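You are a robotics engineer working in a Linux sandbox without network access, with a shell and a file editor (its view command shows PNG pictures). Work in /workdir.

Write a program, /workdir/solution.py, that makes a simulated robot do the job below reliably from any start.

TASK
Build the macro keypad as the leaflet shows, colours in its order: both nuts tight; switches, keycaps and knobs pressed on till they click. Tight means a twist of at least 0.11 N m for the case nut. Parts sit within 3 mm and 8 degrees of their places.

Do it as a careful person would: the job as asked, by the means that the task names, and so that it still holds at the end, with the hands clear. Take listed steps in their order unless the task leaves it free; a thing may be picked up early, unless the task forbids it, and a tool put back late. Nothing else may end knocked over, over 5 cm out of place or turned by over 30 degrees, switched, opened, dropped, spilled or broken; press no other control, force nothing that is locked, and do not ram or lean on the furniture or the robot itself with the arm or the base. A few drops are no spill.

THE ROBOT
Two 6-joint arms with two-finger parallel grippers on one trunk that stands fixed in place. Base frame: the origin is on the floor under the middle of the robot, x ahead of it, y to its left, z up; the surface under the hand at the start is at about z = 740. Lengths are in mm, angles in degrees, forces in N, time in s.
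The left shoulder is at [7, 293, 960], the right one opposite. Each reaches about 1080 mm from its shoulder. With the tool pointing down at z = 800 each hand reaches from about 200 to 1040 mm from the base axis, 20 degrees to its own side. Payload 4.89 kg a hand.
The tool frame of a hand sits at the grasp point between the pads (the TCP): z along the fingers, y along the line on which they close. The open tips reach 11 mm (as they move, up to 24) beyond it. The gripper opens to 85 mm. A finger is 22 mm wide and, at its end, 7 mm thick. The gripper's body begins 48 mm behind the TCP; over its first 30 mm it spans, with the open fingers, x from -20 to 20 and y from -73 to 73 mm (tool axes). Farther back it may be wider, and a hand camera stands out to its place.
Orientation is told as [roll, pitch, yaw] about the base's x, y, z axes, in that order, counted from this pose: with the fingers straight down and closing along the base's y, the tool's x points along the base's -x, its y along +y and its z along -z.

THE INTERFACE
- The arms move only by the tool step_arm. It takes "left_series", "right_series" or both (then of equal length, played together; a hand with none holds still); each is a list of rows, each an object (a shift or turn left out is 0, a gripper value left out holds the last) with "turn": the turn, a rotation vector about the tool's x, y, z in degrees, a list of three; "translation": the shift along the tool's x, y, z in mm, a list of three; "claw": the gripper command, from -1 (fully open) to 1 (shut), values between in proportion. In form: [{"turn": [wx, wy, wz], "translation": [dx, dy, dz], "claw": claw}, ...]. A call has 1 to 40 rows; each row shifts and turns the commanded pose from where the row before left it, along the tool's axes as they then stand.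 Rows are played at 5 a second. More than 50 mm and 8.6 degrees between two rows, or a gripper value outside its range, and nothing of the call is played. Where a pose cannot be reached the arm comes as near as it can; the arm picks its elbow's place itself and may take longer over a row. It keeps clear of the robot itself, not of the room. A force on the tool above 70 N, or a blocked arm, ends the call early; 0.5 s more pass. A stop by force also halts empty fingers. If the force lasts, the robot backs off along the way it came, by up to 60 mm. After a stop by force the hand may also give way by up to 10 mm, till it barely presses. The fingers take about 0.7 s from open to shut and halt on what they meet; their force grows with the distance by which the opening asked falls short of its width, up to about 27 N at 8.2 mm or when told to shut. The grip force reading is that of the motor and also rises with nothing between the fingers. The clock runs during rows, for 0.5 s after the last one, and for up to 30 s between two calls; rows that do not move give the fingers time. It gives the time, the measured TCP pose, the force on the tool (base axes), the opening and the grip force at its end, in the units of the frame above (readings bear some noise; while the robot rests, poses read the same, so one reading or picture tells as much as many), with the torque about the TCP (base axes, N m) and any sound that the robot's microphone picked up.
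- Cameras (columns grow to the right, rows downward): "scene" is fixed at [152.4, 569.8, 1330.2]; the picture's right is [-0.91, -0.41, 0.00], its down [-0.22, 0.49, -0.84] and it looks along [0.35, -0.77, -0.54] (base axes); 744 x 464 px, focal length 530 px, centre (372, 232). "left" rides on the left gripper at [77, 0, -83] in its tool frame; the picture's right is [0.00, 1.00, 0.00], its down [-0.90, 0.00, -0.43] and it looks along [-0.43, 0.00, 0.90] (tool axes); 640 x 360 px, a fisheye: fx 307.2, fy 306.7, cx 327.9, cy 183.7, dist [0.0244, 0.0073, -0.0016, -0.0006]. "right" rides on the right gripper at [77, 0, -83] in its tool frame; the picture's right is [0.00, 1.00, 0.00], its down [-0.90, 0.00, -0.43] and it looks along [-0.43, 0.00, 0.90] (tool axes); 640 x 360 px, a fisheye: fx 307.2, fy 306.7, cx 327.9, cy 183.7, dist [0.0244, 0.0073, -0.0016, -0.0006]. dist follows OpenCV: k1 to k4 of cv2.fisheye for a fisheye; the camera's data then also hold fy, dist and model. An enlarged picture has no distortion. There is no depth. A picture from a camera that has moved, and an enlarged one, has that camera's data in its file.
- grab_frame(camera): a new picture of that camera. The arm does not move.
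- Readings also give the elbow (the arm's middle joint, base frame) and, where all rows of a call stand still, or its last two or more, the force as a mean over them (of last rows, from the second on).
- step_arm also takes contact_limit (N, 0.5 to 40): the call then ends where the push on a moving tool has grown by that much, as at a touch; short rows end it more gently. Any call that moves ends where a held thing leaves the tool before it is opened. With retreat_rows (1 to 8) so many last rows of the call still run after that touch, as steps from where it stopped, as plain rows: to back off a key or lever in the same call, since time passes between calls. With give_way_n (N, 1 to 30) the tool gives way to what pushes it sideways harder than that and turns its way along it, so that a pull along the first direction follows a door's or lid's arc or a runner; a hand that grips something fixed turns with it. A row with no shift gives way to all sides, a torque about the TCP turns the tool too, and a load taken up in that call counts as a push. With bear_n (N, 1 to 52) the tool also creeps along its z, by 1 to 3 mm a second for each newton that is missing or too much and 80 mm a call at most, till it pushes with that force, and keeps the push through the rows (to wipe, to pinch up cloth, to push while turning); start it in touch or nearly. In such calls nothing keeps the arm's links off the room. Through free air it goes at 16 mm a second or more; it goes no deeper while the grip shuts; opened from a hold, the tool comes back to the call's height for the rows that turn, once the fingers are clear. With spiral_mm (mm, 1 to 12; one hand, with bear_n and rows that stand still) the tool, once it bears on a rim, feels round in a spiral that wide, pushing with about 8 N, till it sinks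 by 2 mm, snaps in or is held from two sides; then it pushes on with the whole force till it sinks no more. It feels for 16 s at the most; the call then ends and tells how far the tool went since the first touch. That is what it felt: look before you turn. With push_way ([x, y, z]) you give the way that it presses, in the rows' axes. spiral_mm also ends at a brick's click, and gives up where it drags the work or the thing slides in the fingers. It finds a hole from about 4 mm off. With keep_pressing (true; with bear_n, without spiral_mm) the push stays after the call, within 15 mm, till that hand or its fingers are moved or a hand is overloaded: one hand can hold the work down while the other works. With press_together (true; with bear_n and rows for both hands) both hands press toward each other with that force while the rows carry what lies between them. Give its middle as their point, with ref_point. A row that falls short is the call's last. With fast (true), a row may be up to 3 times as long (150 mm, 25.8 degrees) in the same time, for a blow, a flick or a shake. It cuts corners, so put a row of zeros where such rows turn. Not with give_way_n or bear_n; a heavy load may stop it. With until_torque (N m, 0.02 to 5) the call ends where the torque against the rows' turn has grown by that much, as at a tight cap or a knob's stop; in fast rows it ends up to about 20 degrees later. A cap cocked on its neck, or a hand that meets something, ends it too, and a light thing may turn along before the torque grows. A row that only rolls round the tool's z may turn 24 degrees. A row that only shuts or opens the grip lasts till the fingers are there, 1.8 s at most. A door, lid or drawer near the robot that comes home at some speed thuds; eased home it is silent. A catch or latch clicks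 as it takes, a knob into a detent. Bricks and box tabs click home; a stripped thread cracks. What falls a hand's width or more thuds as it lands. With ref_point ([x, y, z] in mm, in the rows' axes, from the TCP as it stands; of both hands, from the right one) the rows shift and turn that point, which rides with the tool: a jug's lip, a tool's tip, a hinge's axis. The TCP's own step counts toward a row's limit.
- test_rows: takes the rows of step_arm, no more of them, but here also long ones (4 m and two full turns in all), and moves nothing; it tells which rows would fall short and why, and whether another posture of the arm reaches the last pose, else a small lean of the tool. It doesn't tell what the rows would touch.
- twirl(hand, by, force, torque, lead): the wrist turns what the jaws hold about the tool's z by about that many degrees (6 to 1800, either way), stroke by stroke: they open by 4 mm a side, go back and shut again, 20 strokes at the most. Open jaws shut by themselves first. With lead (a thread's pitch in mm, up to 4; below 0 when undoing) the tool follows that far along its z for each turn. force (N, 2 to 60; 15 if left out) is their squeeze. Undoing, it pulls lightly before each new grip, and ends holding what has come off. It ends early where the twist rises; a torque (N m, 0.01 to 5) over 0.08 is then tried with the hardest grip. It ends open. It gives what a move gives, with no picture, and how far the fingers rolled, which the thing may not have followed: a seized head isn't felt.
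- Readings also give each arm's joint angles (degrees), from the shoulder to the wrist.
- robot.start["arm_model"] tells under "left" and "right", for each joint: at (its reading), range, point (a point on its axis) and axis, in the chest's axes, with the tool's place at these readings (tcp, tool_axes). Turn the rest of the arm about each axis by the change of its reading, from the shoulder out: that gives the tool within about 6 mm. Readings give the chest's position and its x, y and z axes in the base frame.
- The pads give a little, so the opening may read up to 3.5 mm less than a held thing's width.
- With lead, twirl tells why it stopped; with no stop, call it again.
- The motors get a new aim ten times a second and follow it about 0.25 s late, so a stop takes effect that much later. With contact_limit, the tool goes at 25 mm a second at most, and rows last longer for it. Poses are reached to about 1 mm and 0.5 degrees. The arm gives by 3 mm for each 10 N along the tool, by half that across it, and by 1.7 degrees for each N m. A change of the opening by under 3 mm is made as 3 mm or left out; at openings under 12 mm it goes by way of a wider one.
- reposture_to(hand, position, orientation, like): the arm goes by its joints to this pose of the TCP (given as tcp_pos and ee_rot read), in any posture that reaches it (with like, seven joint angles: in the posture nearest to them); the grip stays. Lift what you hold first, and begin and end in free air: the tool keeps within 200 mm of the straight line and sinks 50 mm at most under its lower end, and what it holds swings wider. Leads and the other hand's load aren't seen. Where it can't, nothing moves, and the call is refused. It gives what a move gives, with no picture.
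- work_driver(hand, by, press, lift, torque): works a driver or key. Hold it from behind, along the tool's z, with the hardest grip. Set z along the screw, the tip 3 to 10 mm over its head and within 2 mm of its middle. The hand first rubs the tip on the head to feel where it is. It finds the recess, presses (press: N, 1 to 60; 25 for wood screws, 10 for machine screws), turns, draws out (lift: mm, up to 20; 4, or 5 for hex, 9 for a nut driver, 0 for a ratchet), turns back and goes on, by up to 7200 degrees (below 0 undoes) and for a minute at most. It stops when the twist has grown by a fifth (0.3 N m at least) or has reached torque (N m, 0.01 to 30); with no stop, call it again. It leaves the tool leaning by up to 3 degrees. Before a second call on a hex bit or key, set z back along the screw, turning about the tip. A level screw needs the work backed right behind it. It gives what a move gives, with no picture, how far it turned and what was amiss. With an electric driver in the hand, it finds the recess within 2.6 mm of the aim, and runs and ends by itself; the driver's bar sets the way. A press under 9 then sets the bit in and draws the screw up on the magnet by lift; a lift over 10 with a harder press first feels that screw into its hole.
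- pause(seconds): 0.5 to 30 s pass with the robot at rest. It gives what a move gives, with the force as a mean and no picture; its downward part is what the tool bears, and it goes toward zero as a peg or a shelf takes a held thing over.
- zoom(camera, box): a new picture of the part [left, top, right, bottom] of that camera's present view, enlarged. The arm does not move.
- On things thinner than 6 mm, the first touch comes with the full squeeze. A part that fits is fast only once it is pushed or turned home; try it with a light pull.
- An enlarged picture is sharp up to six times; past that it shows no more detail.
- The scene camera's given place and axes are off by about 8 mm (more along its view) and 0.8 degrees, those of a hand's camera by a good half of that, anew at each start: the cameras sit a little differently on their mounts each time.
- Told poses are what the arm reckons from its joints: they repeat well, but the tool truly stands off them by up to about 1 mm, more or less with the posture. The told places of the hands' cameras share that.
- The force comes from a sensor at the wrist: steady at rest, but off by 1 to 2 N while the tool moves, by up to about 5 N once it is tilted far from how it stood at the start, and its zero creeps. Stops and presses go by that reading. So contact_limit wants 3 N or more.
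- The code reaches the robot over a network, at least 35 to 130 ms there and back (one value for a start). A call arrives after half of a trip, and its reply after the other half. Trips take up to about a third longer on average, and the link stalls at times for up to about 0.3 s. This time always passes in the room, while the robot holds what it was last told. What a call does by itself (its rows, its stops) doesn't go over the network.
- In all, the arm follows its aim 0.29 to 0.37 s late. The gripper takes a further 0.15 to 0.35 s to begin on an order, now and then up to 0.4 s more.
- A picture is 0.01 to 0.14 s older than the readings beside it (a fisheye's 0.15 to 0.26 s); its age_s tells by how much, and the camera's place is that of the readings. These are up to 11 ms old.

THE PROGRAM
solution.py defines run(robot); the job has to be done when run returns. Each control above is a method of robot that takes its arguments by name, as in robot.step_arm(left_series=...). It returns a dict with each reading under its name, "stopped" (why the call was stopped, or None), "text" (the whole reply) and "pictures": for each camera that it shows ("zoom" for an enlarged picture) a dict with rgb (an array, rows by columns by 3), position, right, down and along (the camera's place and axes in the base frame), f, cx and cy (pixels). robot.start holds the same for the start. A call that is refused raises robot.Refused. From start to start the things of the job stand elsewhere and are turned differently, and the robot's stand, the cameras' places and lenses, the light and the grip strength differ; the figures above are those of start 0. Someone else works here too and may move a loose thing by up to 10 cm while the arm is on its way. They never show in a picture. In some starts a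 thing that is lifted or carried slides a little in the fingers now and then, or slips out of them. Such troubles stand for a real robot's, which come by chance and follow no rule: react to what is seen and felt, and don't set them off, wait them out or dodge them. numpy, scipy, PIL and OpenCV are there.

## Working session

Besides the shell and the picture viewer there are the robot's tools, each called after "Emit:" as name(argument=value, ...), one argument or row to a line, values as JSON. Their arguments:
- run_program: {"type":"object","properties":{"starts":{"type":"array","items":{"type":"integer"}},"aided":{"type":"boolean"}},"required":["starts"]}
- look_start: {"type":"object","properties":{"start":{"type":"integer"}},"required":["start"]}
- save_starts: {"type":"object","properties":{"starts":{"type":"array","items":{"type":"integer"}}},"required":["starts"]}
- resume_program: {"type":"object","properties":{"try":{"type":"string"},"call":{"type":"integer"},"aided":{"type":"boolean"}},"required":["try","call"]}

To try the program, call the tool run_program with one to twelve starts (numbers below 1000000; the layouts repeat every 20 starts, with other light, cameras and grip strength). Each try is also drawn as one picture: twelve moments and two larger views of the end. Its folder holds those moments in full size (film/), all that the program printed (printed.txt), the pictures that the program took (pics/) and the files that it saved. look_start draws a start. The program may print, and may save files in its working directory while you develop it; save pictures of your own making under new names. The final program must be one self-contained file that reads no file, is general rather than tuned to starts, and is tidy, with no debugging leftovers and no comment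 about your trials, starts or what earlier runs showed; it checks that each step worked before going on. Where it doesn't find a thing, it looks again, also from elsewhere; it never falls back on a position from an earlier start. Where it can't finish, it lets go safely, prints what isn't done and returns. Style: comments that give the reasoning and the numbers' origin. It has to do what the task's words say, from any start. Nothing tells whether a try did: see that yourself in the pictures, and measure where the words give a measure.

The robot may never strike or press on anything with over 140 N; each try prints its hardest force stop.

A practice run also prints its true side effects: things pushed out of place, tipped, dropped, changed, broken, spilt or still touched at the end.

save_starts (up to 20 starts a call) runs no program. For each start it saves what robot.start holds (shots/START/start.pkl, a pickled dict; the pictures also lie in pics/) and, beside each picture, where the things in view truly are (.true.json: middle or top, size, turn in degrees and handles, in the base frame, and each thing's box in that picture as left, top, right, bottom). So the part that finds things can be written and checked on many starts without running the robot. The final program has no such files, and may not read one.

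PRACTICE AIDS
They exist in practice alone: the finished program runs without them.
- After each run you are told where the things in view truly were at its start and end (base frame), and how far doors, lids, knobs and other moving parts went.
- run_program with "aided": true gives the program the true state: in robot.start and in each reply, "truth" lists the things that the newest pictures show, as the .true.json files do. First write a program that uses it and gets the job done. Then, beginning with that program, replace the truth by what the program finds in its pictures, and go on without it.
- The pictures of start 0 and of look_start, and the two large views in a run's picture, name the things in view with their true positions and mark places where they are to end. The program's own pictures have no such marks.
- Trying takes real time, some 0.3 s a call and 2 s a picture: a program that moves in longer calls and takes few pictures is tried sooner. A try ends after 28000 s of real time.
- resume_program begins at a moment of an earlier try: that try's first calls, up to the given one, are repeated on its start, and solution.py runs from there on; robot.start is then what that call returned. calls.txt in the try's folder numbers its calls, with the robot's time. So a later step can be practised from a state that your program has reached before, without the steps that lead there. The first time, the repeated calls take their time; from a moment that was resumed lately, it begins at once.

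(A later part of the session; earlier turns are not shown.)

View /tmp/scenes0.png

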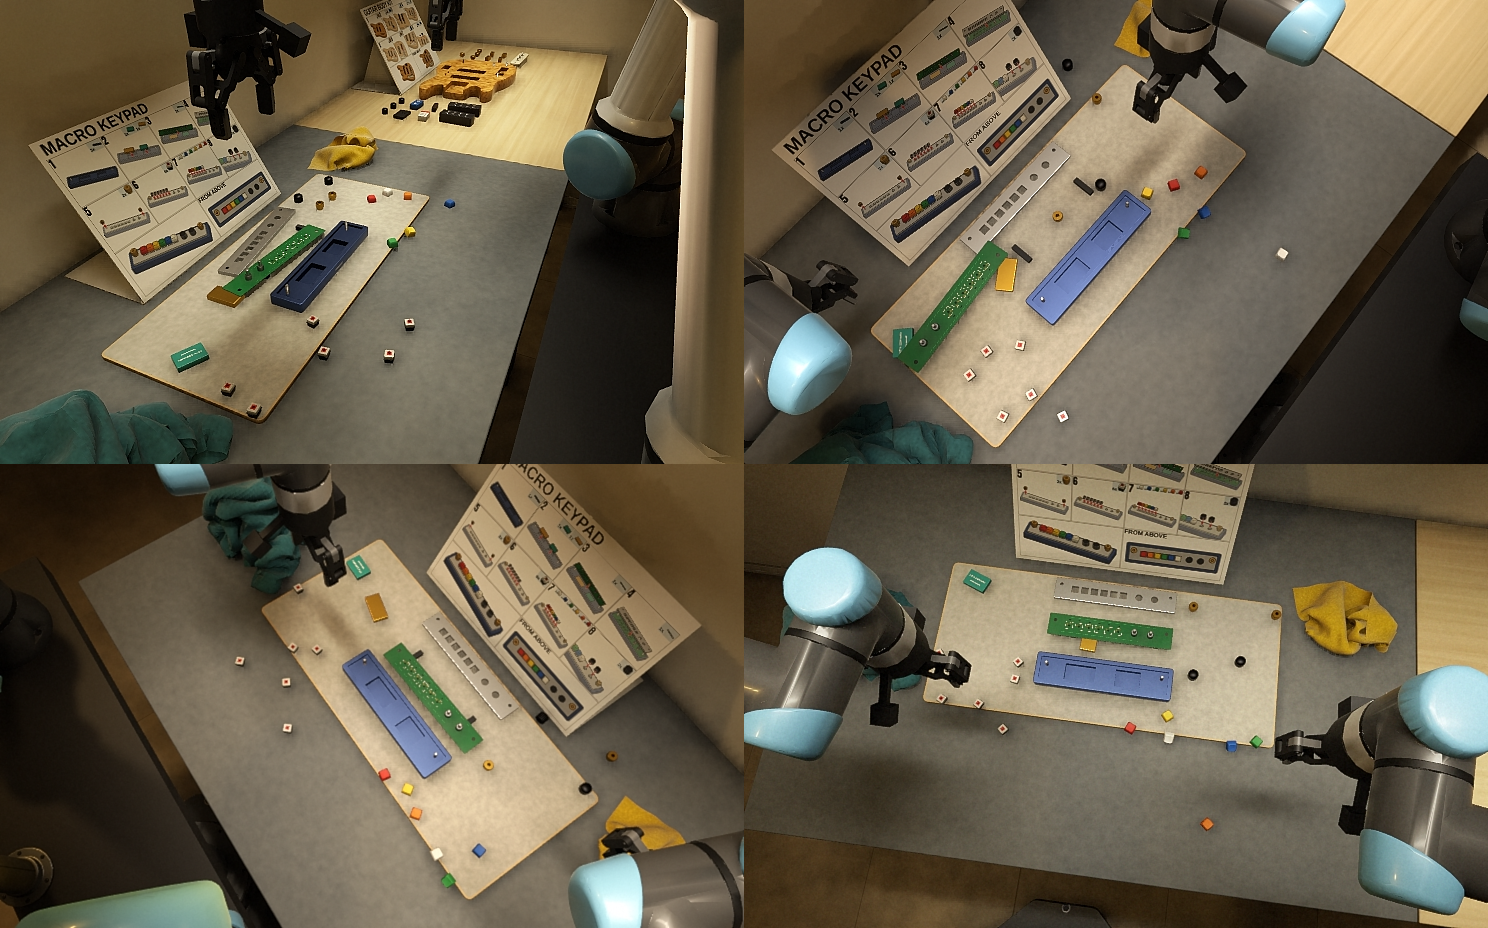

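View /tmp/scenes1.png

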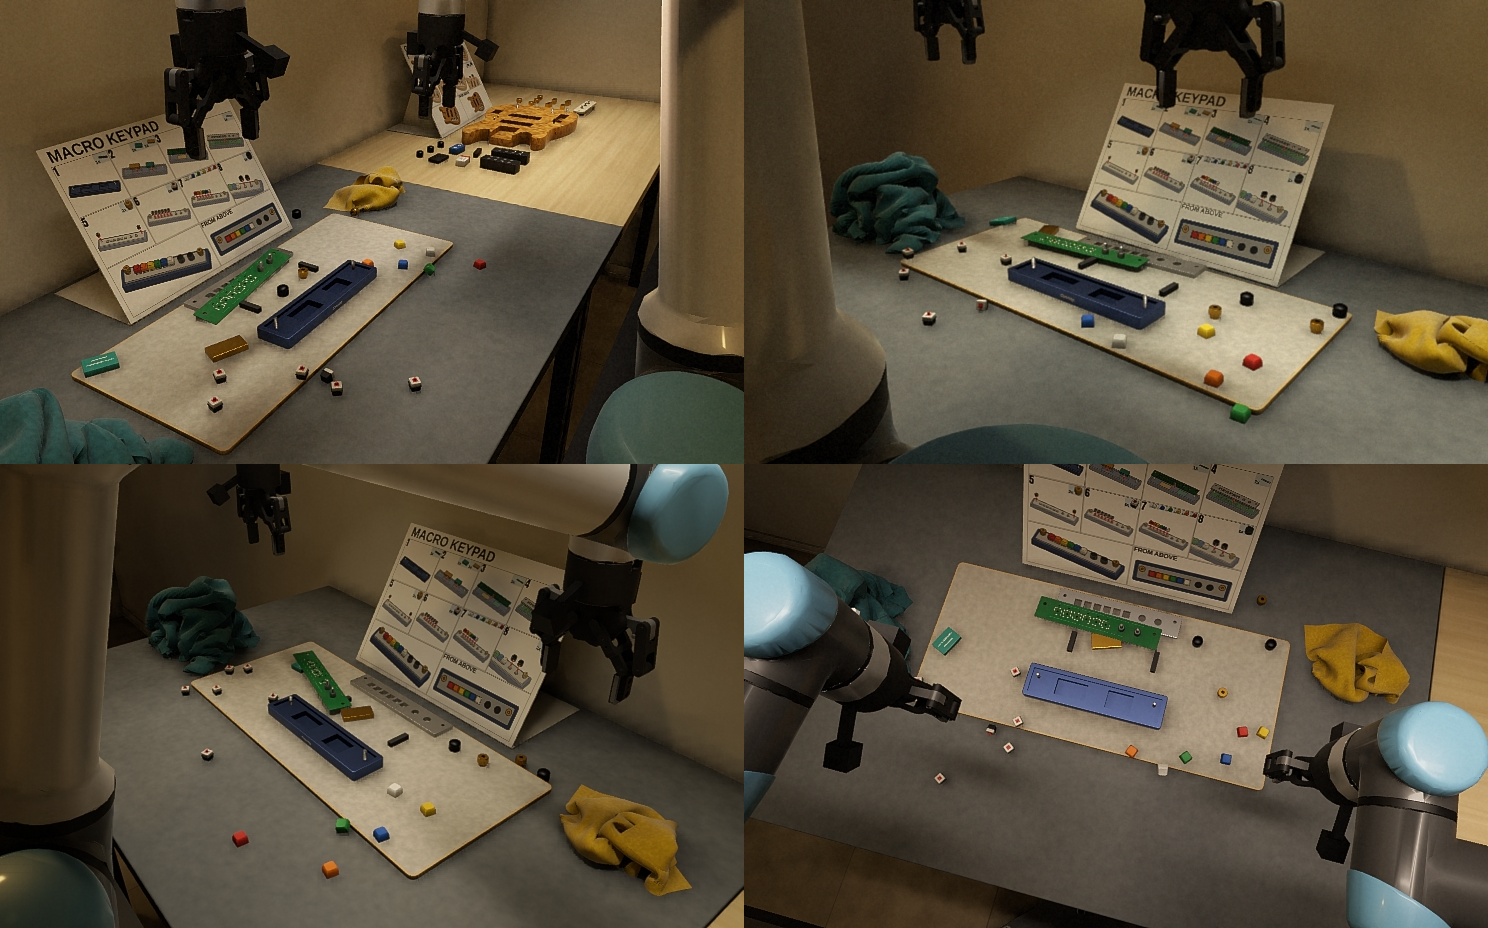

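View /tmp/scenes2.png

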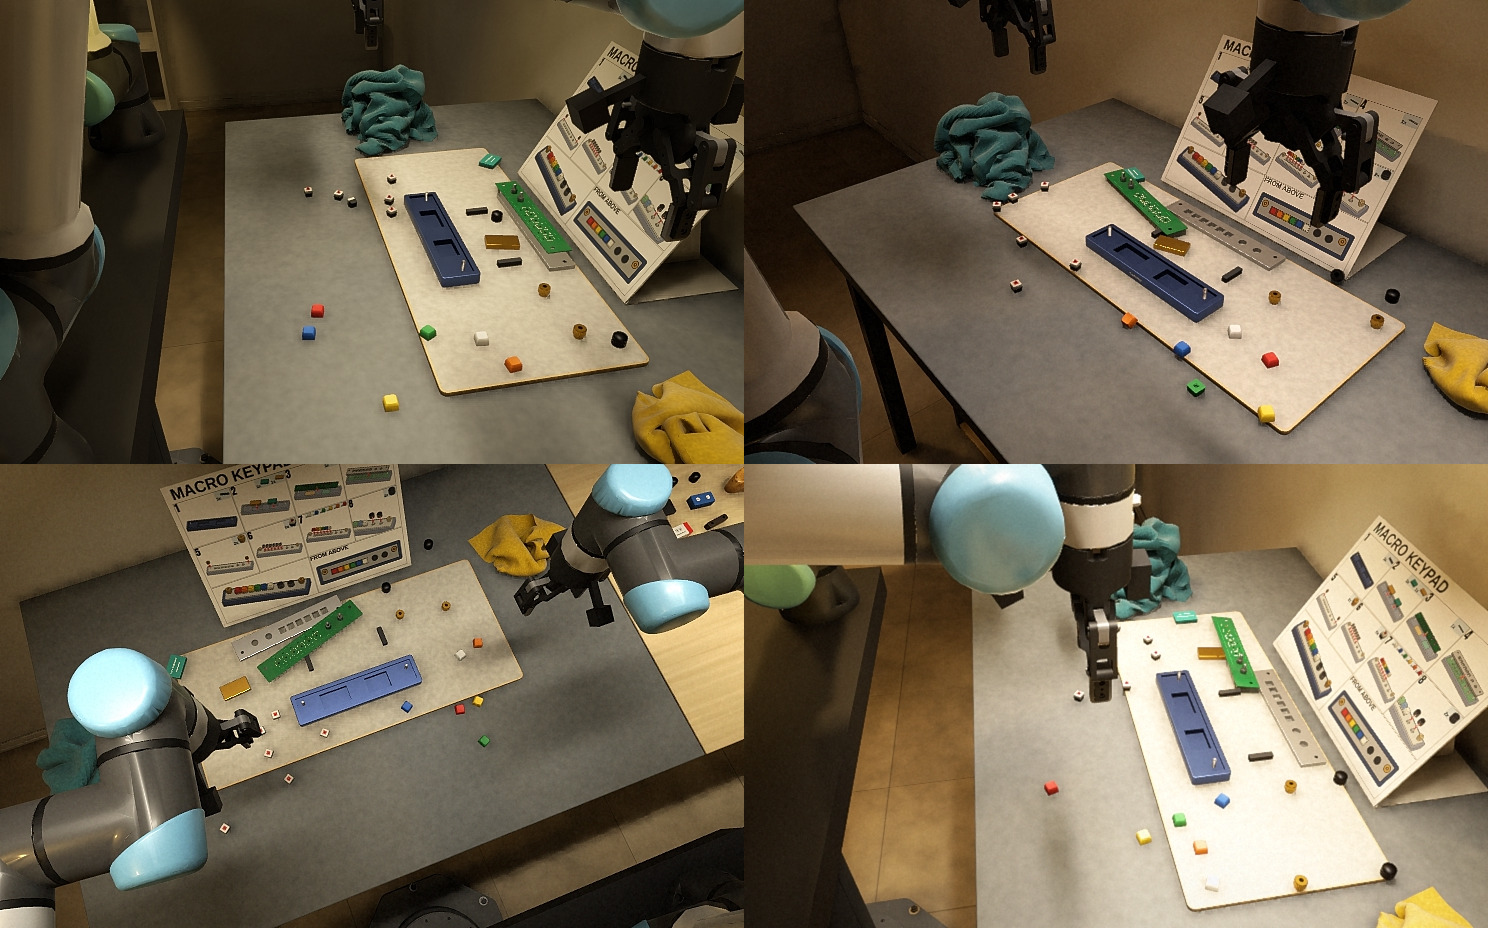

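View /tmp/scenes3.png

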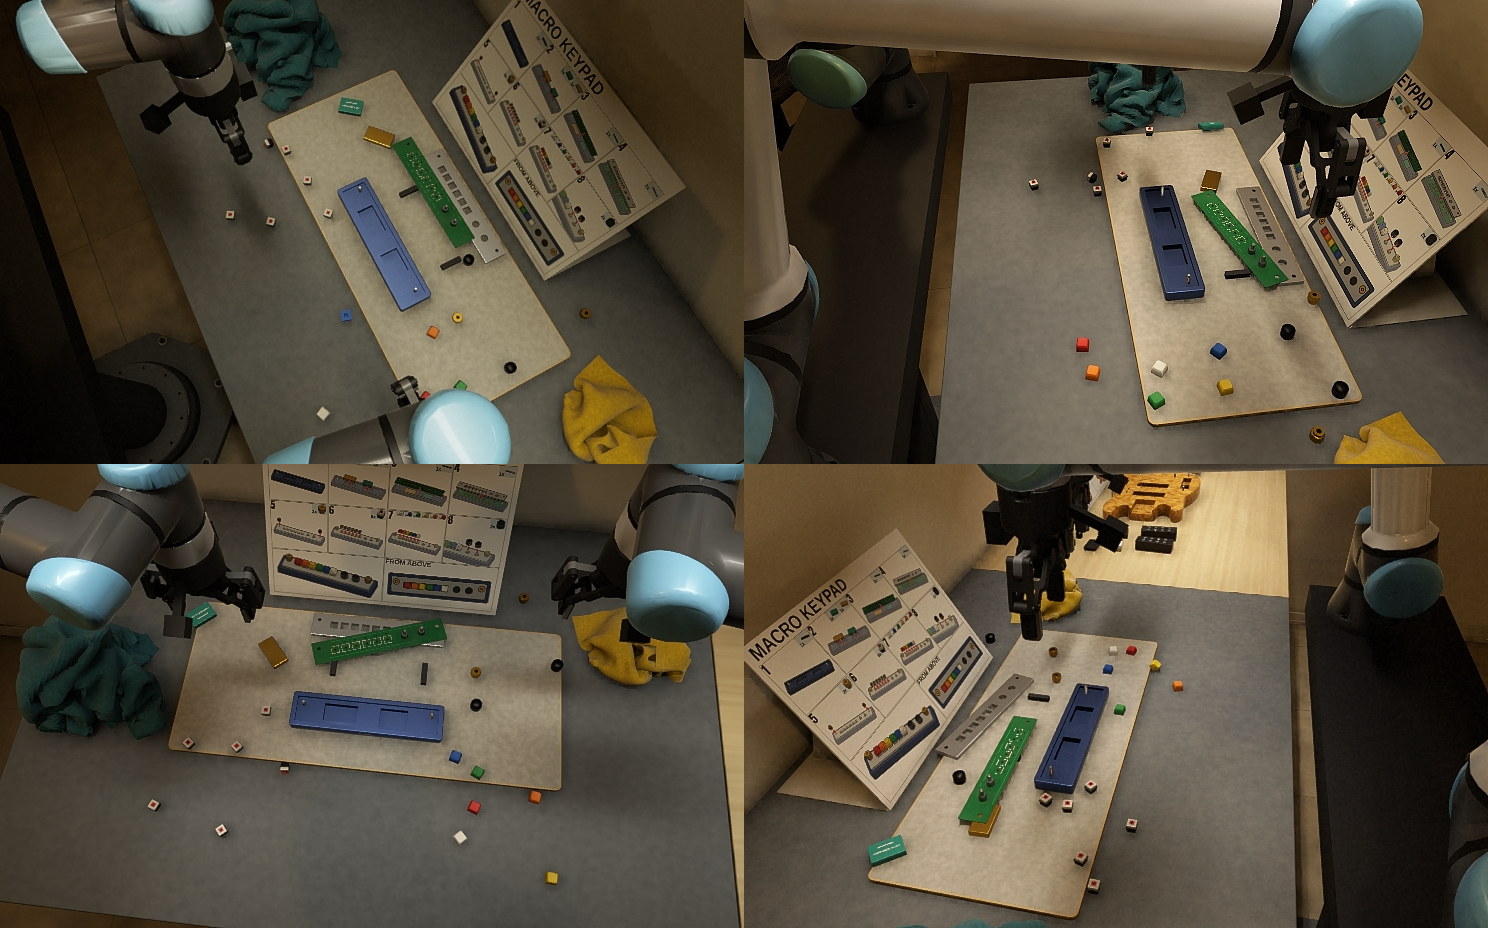

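View /tmp/scenes4.png

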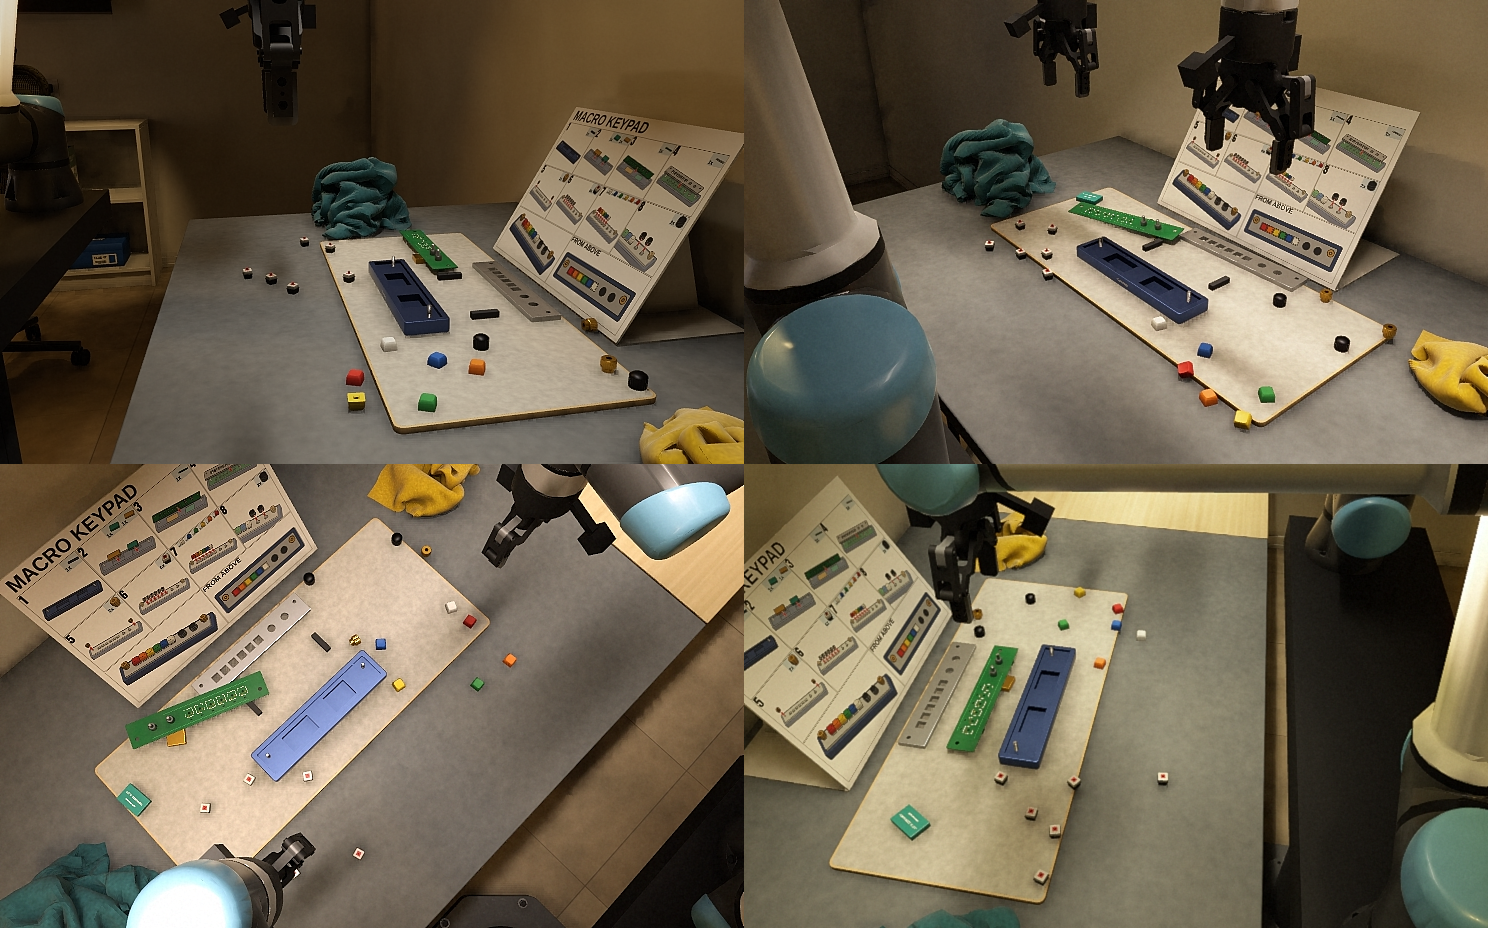

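```bash
cd /workdir && python3 -c "
import json,pickle
for s in range(20):
    seen={}
    for c in ['scene','left','right']:
        for t in json.load(open(f'shots/{s}/pics/000_{c}.true.json'))['things']:
            seen[(t['name'],tuple(t['centre']))]=t
    st=pickle.load(open(f'shots/{s}/start.pkl','rb'))
    print('== start',s,len(seen),st['left_tcp_pos'],st['right_tcp_pos'],st['chest position'], st['left_ee_rot'])
    for k,t in sorted(seen.items()):
        if t['tilt']>0 or t['name'] in('circuit board','switch plate','brass weight','battery pack'):
            print('  ',t['name'],[int(v) for v in t['centre']],'yaw',t['yaw'],'tilt',t['tilt'],t['foot_top_z'], {kk:vv for kk,vv in t.items() if kk not in('name','centre','yaw','tilt','foot_top_z','size','box')} or '')
print(set(k[0] for k in seen))
"
```

```text
== start 0 16 [556.6, 67.3, 1090.3] [477.3, -486.1, 1073.2] [0.1, -0.0, 960.0] [-0.1, 0.0, 0.0]
   battery pack [626, 184, 753] yaw 60.0 tilt 0 [748.0, 758.0] 
   brass weight [665, 50, 753] yaw -179.0 tilt 0 [748.0, 758.0] 
   circuit board [643, -76, 769] yaw 83.0 tilt 0 [758.0, 779.0] 
   switch plate [715, -122, 752] yaw -83.0 tilt 0 [748.0, 756.0] 
   yellow blank keycap [456, -268, 750] yaw -127.0 tilt 20 [740.0, 760.0] 
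== start 1 16 [712.4, 332.8, 990.1] [569.5, -204.1, 1011.5] [-0.0, -0.0, 960.0] [0.0, 0.0, 0.0]
   battery pack [697, 309, 753] yaw -45.0 tilt 0 [748.0, 758.0] 
   brass weight [646, 117, 753] yaw -56.0 tilt 0 [748.0, 758.0] 
   circuit board [676, 210, 769] yaw 96.0 tilt 0 [758.0, 779.0] 
   green blank keycap [462, -133, 751] yaw -58.0 tilt 30 [740.0, 763.0] 
   switch plate [729, 3, 752] yaw -90.0 tilt 0 [748.0, 756.0] 
== start 2 16 [548.8, 114.7, 990.8] [612.9, -517.4, 997.2] [-0.1, -0.0, 959.9] [0.0, 0.0, 0.1]
   battery pack [678, 197, 753] yaw 86.0 tilt 0 [748.0, 758.0] 
   brass weight [655, 101, 753] yaw 74.0 tilt 0 [748.0, 758.0] 
   circuit board [631, -110, 769] yaw -88.0 tilt 0 [758.0, 779.0] 
   green blank keycap [461, -383, 750] yaw 91.0 tilt 36 [740.0, 760.0] 
   switch plate [729, -97, 752] yaw -90.0 tilt 0 [748.0, 756.0] 
== start 3 16 [603.4, 194.0, 1002.5] [549.0, -354.9, 1051.0] [-0.0, -0.0, 960.0] [0.0, 0.0, 0.1]
   battery pack [870, 227, 753] yaw -111.0 tilt 0 [748.0, 758.0] 
   brass weight [785, -10, 753] yaw 176.0 tilt 0 [748.0, 758.0] 
   circuit board [801, -47, 769] yaw -90.0 tilt 0 [758.0, 779.0] 
   switch plate [879, -47, 752] yaw -90.0 tilt 0 [748.0, 756.0] 
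== start 4 16 [606.5, 240.0, 1079.9] [528.0, -188.8, 1039.0] [-0.1, -0.1, 960.0] [0.0, 0.0, 0.0]
   battery pack [782, 349, 753] yaw 61.0 tilt 0 [748.0, 758.0] 
   brass weight [655, 229, 753] yaw 68.0 tilt 0 [748.0, 758.0] 
   case nut [770, -303, 749] yaw -4.0 tilt 90 [740.0, 757.0] 
   circuit board [753, 71, 766] yaw -82.0 tilt 11 [748.0, 784.0] 
   green blank keycap [510, -148, 750] yaw 11.0 tilt 38 [740.0, 760.0] 
   keypad switch [496, 199, 748] yaw -4.0 tilt 79 [738.0, 757.0] 
   switch plate [779, 53, 752] yaw -90.0 tilt 0 [748.0, 756.0] 
== start 5 16 [637.4, 354.6, 1073.6] [528.9, -185.8, 1065.6] [0.0, -0.0, 959.9] [0.0, 0.0, -0.1]
   battery pack [760, 393, 750] yaw 91.0 tilt 15 [740.0, 761.0] 
   brass weight [764, 277, 753] yaw -154.0 tilt 0 [748.0, 758.0] 
   circuit board [735, 164, 768] yaw -83.0 tilt 2 [756.0, 781.0] 
   keypad switch [499, 148, 748] yaw -152.0 tilt 79 [738.0, 757.0] 
   switch plate [780, 81, 752] yaw -86.0 tilt 0 [748.0, 756.0] 
== start 6 16 [631.5, 217.4, 1010.2] [660.1, -449.3, 1003.9] [0.0, 0.0, 960.1] [0.0, 0.0, 0.0]
   battery pack [678, 187, 753] yaw -175.0 tilt 0 [748.0, 758.0] 
   brass weight [648, -28, 753] yaw 155.0 tilt 0 [748.0, 758.0] 
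   circuit board [666, 114, 769] yaw -107.0 tilt 0 [758.0, 779.0] 
   green blank keycap [457, -242, 750] yaw -50.0 tilt 20 [740.0, 760.0] 
   switch plate [729, -47, 752] yaw -90.0 tilt 0 [748.0, 756.0] 
== start 7 16 [510.2, 232.2, 1098.1] [552.0, -273.1, 1019.1] [-0.1, -0.0, 960.2] [0.0, 0.0, 0.0]
   battery pack [692, 350, 753] yaw -25.0 tilt 0 [748.0, 758.0] 
   brass weight [769, 61, 753] yaw 109.0 tilt 0 [748.0, 758.0] 
   circuit board [798, 85, 768] yaw -92.0 tilt 2 [756.0, 780.0] 
   keypad switch [551, 219, 748] yaw -92.0 tilt 79 [738.0, 757.0] 
   switch plate [829, 53, 752] yaw -90.0 tilt 0 [748.0, 756.0] 
== start 8 16 [521.9, 204.3, 1045.3] [682.4, -390.6, 1044.5] [0.0, -0.0, 960.0] [0.0, 0.0, 0.0]
   battery pack [793, 257, 753] yaw 46.0 tilt 0 [748.0, 758.0] 
   brass weight [710, -30, 753] yaw -14.0 tilt 0 [748.0, 758.0] 
   circuit board [790, 40, 767] yaw 91.0 tilt 0 [756.0, 777.0] 
   keypad switch [484, 156, 748] yaw -68.0 tilt 79 [738.0, 757.0] 
   switch plate [779, 3, 752] yaw -90.0 tilt 0 [748.0, 756.0] 
== start 9 16 [559.8, 30.8, 1077.9] [515.6, -444.2, 1091.6] [-0.1, 0.0, 960.1] [0.0, 0.1, 0.1]
   battery pack [846, 101, 753] yaw 71.0 tilt 0 [748.0, 758.0] 
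   brass weight [735, -119, 753] yaw 113.0 tilt 0 [748.0, 758.0] 
   circuit board [793, 15, 769] yaw 77.0 tilt 0 [758.0, 779.0] 
   green blank keycap [540, -357, 746] yaw 176.0 tilt 180 [740.0, 752.0] 
   orange blank keycap [559, -206, 750] yaw 92.0 tilt 32 [740.0, 760.0] 
   switch plate [829, -147, 752] yaw -90.0 tilt 0 [748.0, 756.0] 
== start 10 16 [555.5, 241.3, 1070.6] [625.5, -326.5, 989.2] [-0.0, 0.0, 959.9] [0.0, 0.0, 0.1]
   battery pack [834, 327, 753] yaw -31.0 tilt 0 [748.0, 758.0] 
   brass weight [748, 228, 753] yaw -85.0 tilt 0 [748.0, 758.0] 
   circuit board [793, 54, 768] yaw -72.0 tilt 3 [756.0, 780.0] 
   switch plate [836, 86, 752] yaw 97.0 tilt 0 [748.0, 756.0] 
== start 11 16 [557.9, 291.3, 994.8] [514.0, -223.1, 1080.7] [0.0, -0.0, 959.9] [0.0, 0.0, 0.0]
   battery pack [784, 320, 753] yaw 180.0 tilt 0 [748.0, 758.0] 
   brass weight [804, 191, 753] yaw -9.0 tilt 0 [748.0, 758.0] 
   circuit board [848, 192, 767] yaw -96.0 tilt 8 [748.0, 785.0] 
   switch plate [879, 3, 752] yaw -90.0 tilt 0 [748.0, 756.0] 
== start 12 16 [544.2, 135.9, 1002.2] [594.1, -368.1, 1012.7] [0.0, -0.1, 960.0] [0.1, 0.0, 0.0]
   battery pack [785, 239, 753] yaw 142.0 tilt 0 [748.0, 758.0] 
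   brass weight [804, 152, 753] yaw -49.0 tilt 0 [748.0, 758.0] 
   circuit board [841, 3, 768] yaw -89.0 tilt 3 [756.0, 779.0] 
   keypad switch [603, 241, 748] yaw 1.0 tilt 79 [738.0, 757.0] 
   switch plate [879, -47, 752] yaw -90.0 tilt 0 [748.0, 756.0] 
== start 13 16 [534.2, 168.1, 989.1] [639.0, -239.2, 1060.3] [0.1, -0.2, 959.9] [0.0, 0.1, 0.0]
   battery pack [713, 339, 751] yaw -177.0 tilt 23 [740.0, 762.0] 
   brass weight [667, 151, 753] yaw -114.0 tilt 0 [748.0, 758.0] 
   case nut [678, -366, 748] yaw -44.0 tilt 180 [740.0, 756.0] 
   circuit board [672, -3, 768] yaw -74.0 tilt 1 [756.0, 780.0] 
   keypad switch [446, 197, 748] yaw 148.0 tilt 79 [738.0, 757.0] 
   switch plate [729, 3, 752] yaw -90.0 tilt 0 [748.0, 756.0] 
== start 14 16 [633.2, 105.2, 1037.7] [660.5, -393.1, 1075.6] [0.1, -0.0, 960.1] [0.0, 0.0, 0.0]
   battery pack [775, 228, 753] yaw -48.0 tilt 0 [748.0, 758.0] 
   brass weight [714, 84, 753] yaw -140.0 tilt 0 [748.0, 758.0] 
   circuit board [754, -102, 768] yaw -71.0 tilt 1 [756.0, 780.0] 
   keypad switch [505, 29, 748] yaw 95.0 tilt 79 [738.0, 757.0] 
   switch plate [779, -97, 752] yaw -90.0 tilt 0 [748.0, 756.0] 
== start 15 16 [536.7, 161.1, 1081.7] [619.0, -265.9, 992.3] [-0.1, -0.0, 959.9] [0.0, 0.0, 0.0]
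   battery pack [749, 288, 753] yaw 40.0 tilt 0 [748.0, 758.0] 
   brass weight [638, 208, 753] yaw 92.0 tilt 0 [748.0, 758.0] 
   circuit board [653, 99, 769] yaw 90.0 tilt 0 [758.0, 779.0] 
   switch plate [725, -27, 752] yaw -103.0 tilt 0 [748.0, 756.0] 
   yellow blank keycap [459, -238, 750] yaw 78.0 tilt 37 [740.0, 760.0] 
== start 16 16 [556.5, 64.0, 1058.8] [518.9, -497.3, 1065.1] [0.1, -0.1, 959.9] [0.0, 0.0, 0.0]
   brass weight [795, 21, 753] yaw 179.0 tilt 0 [748.0, 758.0] 
   case nut [929, -291, 749] yaw -91.0 tilt 90 [737.0, 760.0] 
   circuit board [801, 65, 769] yaw -90.0 tilt 0 [758.0, 779.0] 
   switch plate [879, -147, 752] yaw -90.0 tilt 0 [748.0, 756.0] 
   yellow blank keycap [590, -416, 746] yaw 84.0 tilt 180 [740.0, 752.0] 
== start 17 16 [558.9, 39.8, 1030.2] [511.8, -378.5, 1047.3] [-0.1, 0.1, 959.9] [0.0, 0.0, 0.0]
   battery pack [682, 153, 753] yaw -70.0 tilt 0 [748.0, 758.0] 
   circuit board [669, 27, 766] yaw -74.0 tilt 7 [748.0, 785.0] 
   red blank keycap [464, -354, 753] yaw -50.0 tilt 39 [740.0, 765.0] 
   switch plate [740, -200, 752] yaw -87.0 tilt 0 [748.0, 756.0] 
   yellow blank keycap [457, -458, 750] yaw -63.0 tilt 24 [740.0, 760.0] 
== start 18 16 [549.9, 109.8, 1061.1] [638.2, -422.4, 1035.1] [-0.0, 0.1, 960.0] [0.0, 0.0, 0.0]
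   battery pack [820, 214, 753] yaw -174.0 tilt 0 [748.0, 758.0] 
   brass weight [862, 90, 753] yaw -35.0 tilt 0 [748.0, 758.0] 
   case nut [761, -229, 757] yaw 167.0 tilt 90 [744.0, 769.0] 
   circuit board [859, 42, 769] yaw 68.0 tilt 0 [758.0, 779.0] 
   switch plate [879, -97, 752] yaw -90.0 tilt 0 [748.0, 756.0] 
== start 19 16 [577.8, 174.9, 1061.8] [537.6, -312.6, 1039.1] [-0.3, 0.0, 959.9] [0.0, 0.0, -0.1]
   battery pack [675, 303, 753] yaw -31.0 tilt 0 [748.0, 758.0] 
   brass weight [644, 15, 753] yaw 175.0 tilt 0 [748.0, 758.0] 
   circuit board [651, 53, 769] yaw -90.0 tilt 0 [758.0, 779.0] 
   switch plate [729, 53, 752] yaw -90.0 tilt 0 [748.0, 756.0] 
{'switch plate', 'red blank keycap', 'battery pack', 'case nut', 'green blank keycap', 'orange blank keycap', 'keypad switch', 'yellow blank keycap', 'circuit board', 'brass weight'}
```

```bash
mkdir -p /workdir/dev && cd /workdir && cat > dev/base.py <<'EOF'
import numpy as np, cv2, pickle
from scipy.spatial.transform import Rotation as Rot
R0=np.diag([-1.,1.,-1.])
def rpy(r): return Rot.from_euler('xyz',r,degrees=True).as_matrix()@R0
class Arm:
    def __init__(s,robot,side,st):
        s.r=robot; s.side=side; s.last=st
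        s.p=np.array(st[side+'_tcp_pos'],float); s.R=rpy(st[side+'_ee_rot'])
    def rows(s,p,R,claw=None,step=40,turn=8):
        p=np.array(p,float)
        rv=Rot.from_matrix(s.R.T@R).as_rotvec(degrees=True)
        n=int(max(1,np.ceil(np.linalg.norm(p-s.p)/step),np.ceil(np.linalg.norm(rv)/turn)))
        out=[];Rc=s.R
        for i in range(n):
            row={'translation':(Rc.T@(p-s.p)/n).tolist(),'turn':(rv/n).tolist()}
            if claw is not None: row['claw']=claw
            out.append(row); Rc=Rc@Rot.from_rotvec(rv/n,degrees=True).as_matrix()
        return out
    def go(s,p,R=None,claw=None,step=40,turn=8,**kw):
        if R is None: R=s.R
        rows=s.rows(p,R,claw,step,turn)
        o=s.r.step_arm(**{s.side+'_series':rows},**kw)
        s.last=o; s.p=np.array(o[s.side+'_tcp_pos'],float); s.R=rpy(o[s.side+'_ee_rot'])
        return o
EOF
cat dev/base.py > solution.py; cat >> solution.py <<'EOF'
def run(robot):
    st=robot.start
    print(st.keys(), st.get('truth'))
    L=Arm(robot,'left',st); Rr=Arm(robot,'right',st)
    o=L.go([600,-80,960],rpy([0,-25,0])); print(o['text'], o.keys(), o['pictures'].keys())
    o=robot.grab_frame(camera='left'); print(o['text'])
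    for box in ([160,60,480,240],[160,180,480,360],[240,100,400,190]):
        o=robot.zoom(camera='left',box=box); print(o['text'],{k:v for k,v in o['pictures']['zoom'].items() if k!='rgb'},o['pictures']['zoom']['rgb'].shape)
    for box in ([20,80,160,200],[130,70,290,190],[60,170,200,300],[170,150,290,240]):
        o=robot.zoom(camera='scene',box=box)
    o=L.go([600,-80,900],rpy([0,0,0])); print(o['text'])
    o=robot.grab_frame(camera='left'); print(o['text'])
EOF
```

```text
(no output)
```

Emit:
run_program(
  starts=[0],
  aided=true,
)

```text
start 0: the program ran to its end; ended at 5 s after 11 calls; force stops 0; side effects: none; picture: runs/002_start0/film.png
truly, at the start (base frame, mm): brass weight middle [665.0, 50.0, 753.0], turned -179.0 degrees; battery pack middle [626.0, 184.0, 753.0], turned 60.0 degrees; circuit board middle [643.0, -76.0, 769.0], turned 83.0 degrees; switch plate middle [715.0, -122.0, 752.0], turned -83.0 degrees; case nut middle [668.0, -278.0, 756.0], turned 48.0 degrees; case nut middle [663.0, -326.0, 756.0], turned 76.0 degrees; keypad switch middle [360.0, -16.0, 749.0], turned 30.0 degrees; keypad switch middle [536.0, 211.0, 757.0], turned -81.0 degrees; keypad switch middle [362.0, 59.0, 749.0], turned 17.0 degrees; keypad switch middle [453.0, 93.0, 749.0], turned -82.0 degrees; keypad switch middle [483.0, 226.0, 757.0], turned 97.0 degrees; keypad switch middle [498.0, 47.0, 757.0], turned -9.0 degrees; red blank keycap middle [580.0, -354.0, 754.0], turned 129.0 degrees; orange blank keycap middle [512.0, -398.0, 754.0], turned -159.0 degrees; yellow blank keycap middle [456.0, -268.0, 750.0], turned -127.0 degrees; green blank keycap middle [471.0, -212.0, 754.0], turned -137.0 degrees
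truly, at the end (base frame, mm): brass weight middle [665.0, 50.0, 753.0], turned -179.0 degrees; battery pack middle [626.0, 184.0, 753.0], turned 60.0 degrees; circuit board middle [643.0, -76.0, 769.0], turned 83.0 degrees; switch plate middle [715.0, -122.0, 752.0], turned -83.0 degrees; case nut middle [668.0, -278.0, 756.0], turned 48.0 degrees; case nut middle [663.0, -326.0, 756.0], turned 76.0 degrees; keypad switch middle [360.0, -16.0, 749.0], turned 30.0 degrees; keypad switch middle [536.0, 211.0, 757.0], turned -81.0 degrees; keypad switch middle [362.0, 59.0, 749.0], turned 17.0 degrees; keypad switch middle [453.0, 93.0, 749.0], turned -82.0 degrees; keypad switch middle [483.0, 226.0, 757.0], turned 97.0 degrees; keypad switch middle [498.0, 47.0, 757.0], turned -9.0 degrees; red blank keycap middle [580.0, -354.0, 754.0], turned 129.0 degrees; orange blank keycap middle [512.0, -398.0, 754.0], turned -159.0 degrees; yellow blank keycap middle [456.0, -268.0, 750.0], turned -127.0 degrees; green blank keycap middle [471.0, -212.0, 754.0], turned -137.0 degrees
t_ee_rot: [0.0, 0.0, 0.0]
right_force: [0.4, -0.1, 0.1]
right_wrist_torque: [0.01, 0.05, -0.01]
right_width: 85.2
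right_grasp_force: 0.0
right_joint angles: [-27.5, -11.8, 0.0, 110.7, 98.9, 90.0, -27.6]
right_elbow: [-13.8, -373.9, 1376.0]
left joints allow a turn about the tool's z of: [210.0, -140.0]
chest position: [0.1, -0.1, 960.0]
chest axes: [[1.0, -0.0001, 0.0], [0.0001, 1.0, 0.0001], [0.0, -0.0001, 1.0]] dict_keys(['stopped', 'text', 'time_s', 'left_tcp_pos', 'left_ee_rot', 'left_force', 'left_wrist_torque', 'left_width', 'left_grasp_force', 'left_joint angles', 'left_elbow', 'right_tcp_pos', 'right_ee_rot', 'right_force', 'right_wrist_torque', 'right_width', 'right_grasp_force', 'right_joint angles', 'right_elbow', "left joints allow a turn about the tool's z of", 'chest position', 'chest axes', 'truth', 'pictures']) dict_keys([])
taken
1.73 times; it has an f, cx and cy of its own {'position': array([ 495.3,  -80.1, 1003. ]), 'right': array([-0.0062,  1.    ,  0.0042]), 'down': array([6.374e-01, 6.000e-04, 7.705e-01]), 'along': array([ 0.7705,  0.0075, -0.6374]), 'f': 530.5, 'cx': 338.8, 'cy': 390.6, 'age_s': 0.235} (640, 640, 3)
1.62 times; it has an f, cx and cy of its own {'position': array([ 495.3,  -80.1, 1002.9]), 'right': array([-0.006 ,  1.    ,  0.0041]), 'down': array([6.374e-01, 6.000e-04, 7.705e-01]), 'along': array([ 0.7705,  0.0072, -0.6374]), 'f': 497.7, 'cx': 339.0, 'cy': 144.8, 'age_s': 0.222} (640, 640, 3)
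3.82 times; it has an f, cx and cy of its own {'position': array([ 495.3,  -80. , 1003. ]), 'right': array([-0.0059,  1.    ,  0.0039]), 'down': array([6.374e-01, 7.000e-04, 7.706e-01]), 'along': array([ 0.7706,  0.007 , -0.6374]), 'f': 1174.2, 'cx': 352.9, 'cy': 475.9, 'age_s': 0.242} (640, 640, 3)
time_s: 4.6
left_tcp_pos: [600.2, -80.6, 898.8]
left_ee_rot: [-0.3, -0.2, -0.1]
left_force: [0.1, 0.1, 0.3]
left_wrist_torque: [-0.03, 0.03, 0.04]
left_width: 85.2
left_grasp_force: 0.1
left_joint angles: [32.3, 38.0, 0.0, 75.2, 113.6, 89.8, 32.2]
left_elbow: [277.9, 273.9, 1294.9]
right_tcp_pos: [477.1, -486.3, 1073.2]
right_ee_rot: [0.0, 0.0, 0.0]
right_force: [0.0, -0.2, -0.2]
right_wrist_torque: [0.03, 0.0, 0.0]
right_width: 85.2
right_grasp_force: 0.1
right_joint angles: [-27.5, -11.8, 0.0, 110.7, 98.9, 90.0, -27.6]
right_elbow: [-13.8, -373.9, 1376.0]
left joints allow a turn about the tool's z of: [200.0, -140.0]
chest position: [0.2, -0.0, 960.0]
chest axes: [[1.0, 0.0, -0.0001], [0.0, 1.0, 0.0], [0.0001, 0.0, 1.0]]
taken
```

```bash
cd /workdir && ls -R runs | head -70; cat runs/002_start0/calls.txt | cut -c1-250; head -c 1500 runs/002_start0/printed.txt
```

```text
runs:
002_start0

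runs/002_start0:
calls.txt
film
film.png
pics
printed.txt
solution.py

runs/002_start0/film:
00_0s.png
01_0s.png
02_0s.png
03_0s.png
04_0s.png
05_0s.png
06_5s.png
07_5s.png
08_5s.png
09_5s.png
10_5s.png
11_5s.png

runs/002_start0/pics:
000_left.json
000_left.png
000_right.json
000_right.png
000_scene.json
000_scene.png
002_left.json
002_left.png
003_zoom.json
003_zoom.png
004_zoom.json
004_zoom.png
005_zoom.json
005_zoom.png
006_zoom.json
006_zoom.png
007_zoom.json
007_zoom.png
008_zoom.json
008_zoom.png
009_zoom.json
009_zoom.png
011_left.json
011_left.png
1 2.0 s step_arm
2 2.1 s grab_frame
3 2.2 s zoom
4 2.3 s zoom
5 2.4 s zoom
6 2.6 s zoom
7 2.7 s zoom
8 2.8 s zoom
9 2.9 s zoom
10 4.6 s step_arm
11 4.7 s grab_frame
dict_keys(['stopped', 'text', 'time_s', 'left_tcp_pos', 'left_ee_rot', 'left_force', 'left_wrist_torque', 'left_width', 'left_grasp_force', 'left_joint angles', 'left_elbow', 'right_tcp_pos', 'right_ee_rot', 'right_force', 'right_wrist_torque', 'right_width', 'right_grasp_force', 'right_joint angles', 'right_elbow', 'chest position', 'chest axes', 'truth', 'pictures', 'arm_model']) [{'name': 'brass weight', 'centre': [665.0, 50.0, 753.0], 'size': [56.0, 30.0, 10.0], 'yaw': -179.0, 'tilt': 0, 'foot_top_z': [748.0, 758.0]}, {'name': 'battery pack', 'centre': [626.0, 184.0, 753.0], 'size': [46.0, 32.0, 10.0], 'yaw': 60.0, 'tilt': 0, 'foot_top_z': [748.0, 758.0]}, {'name': 'circuit board', 'centre': [643.0, -76.0, 769.0], 'size': [240.0, 44.0, 21.0], 'yaw': 83.0, 'tilt': 0, 'foot_top_z': [758.0, 779.0]}, {'name': 'switch plate', 'centre': [715.0, -122.0, 752.0], 'size': [240.0, 44.0, 8.0], 'yaw': -83.0, 'tilt': 0, 'foot_top_z': [748.0, 756.0]}, {'name': 'case nut', 'centre': [668.0, -278.0, 756.0], 'size': [18.0, 17.0, 16.0], 'yaw': 48.0, 'tilt': 0, 'foot_top_z':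 [748.0, 764.0]}, {'name': 'case nut', 'centre': [663.0, -326.0, 756.0], 'size': [18.0, 17.0, 16.0], 'yaw': 76.0, 'tilt': 0, 'foot_top_z': [748.0, 764.0]}, {'name': 'keypad switch', 'centre': [360.0, -16.0, 749.0], 'size': [16.0, 16.0, 18.0], 'yaw': 30.0, 'tilt': 0, 'foot_top_z': [740.0, 758.0]}, {'name': 'keypad switch', 'centre': [536.0, 211.0, 757.0], 'size': [16.0, 16.0, 18.0], 'yaw': -81.0, 'tilt': 0, 'foot_top_z': [
```

View /workdir/runs/002_start0/film.png

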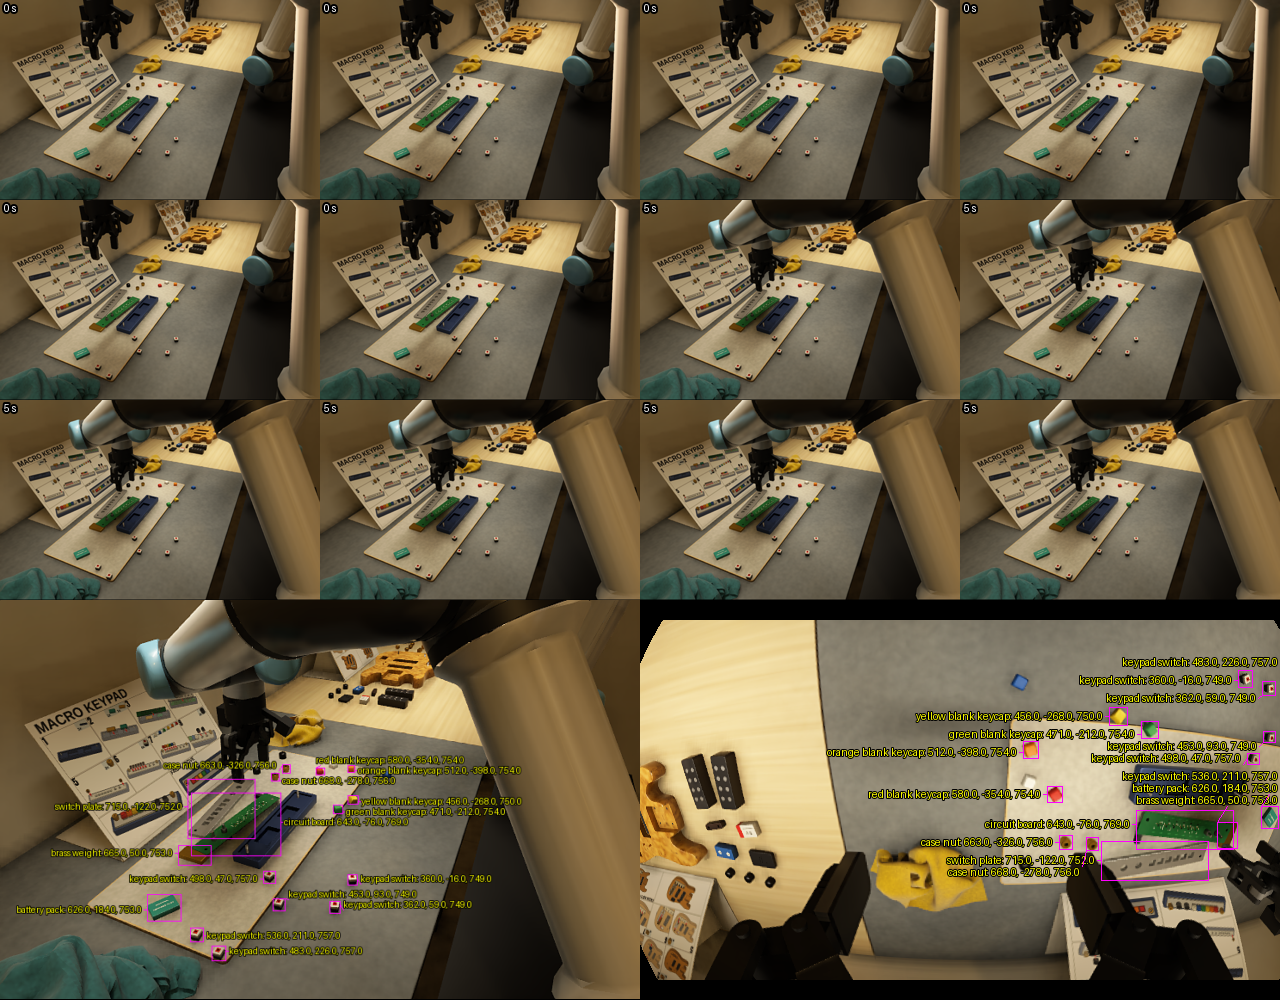

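```bash
cd /workdir && cat > dev/mont.py <<'EOF'
import sys
from PIL import Image, ImageDraw
out=sys.argv[1]; cols=int(sys.argv[2]); sc=float(sys.argv[3]); fs=sys.argv[4:]
ims=[]
for f in fs:
    rot=f.endswith('@'); f=f.rstrip('@')
    im=Image.open(f).convert('RGB')
    if rot: im=im.rotate(180)
    im=im.resize((int(im.width*sc),int(im.height*sc)),Image.LANCZOS)
    ImageDraw.Draw(im).text((2,2),f.split('/')[-1],fill=(255,255,0))
    ims.append(im)
w=max(i.width for i in ims);h=max(i.height for i in ims)
W=Image.new('RGB',(w*cols,h*((len(ims)+cols-1)//cols)))
for k,i in enumerate(ims): W.paste(i,(w*(k%cols),h*(k//cols)))
W.save(out)
EOF
P=runs/002_start0/pics; python3 dev/mont.py /tmp/m.png 2 1 $P/002_left.png@ $P/003_zoom.png@ $P/004_zoom.png@ $P/011_left.png@;  python3 dev/mont.py /tmp/m2.png 2 1 $P/00[6-9]_zoom.png
```

```text
(no output)
```

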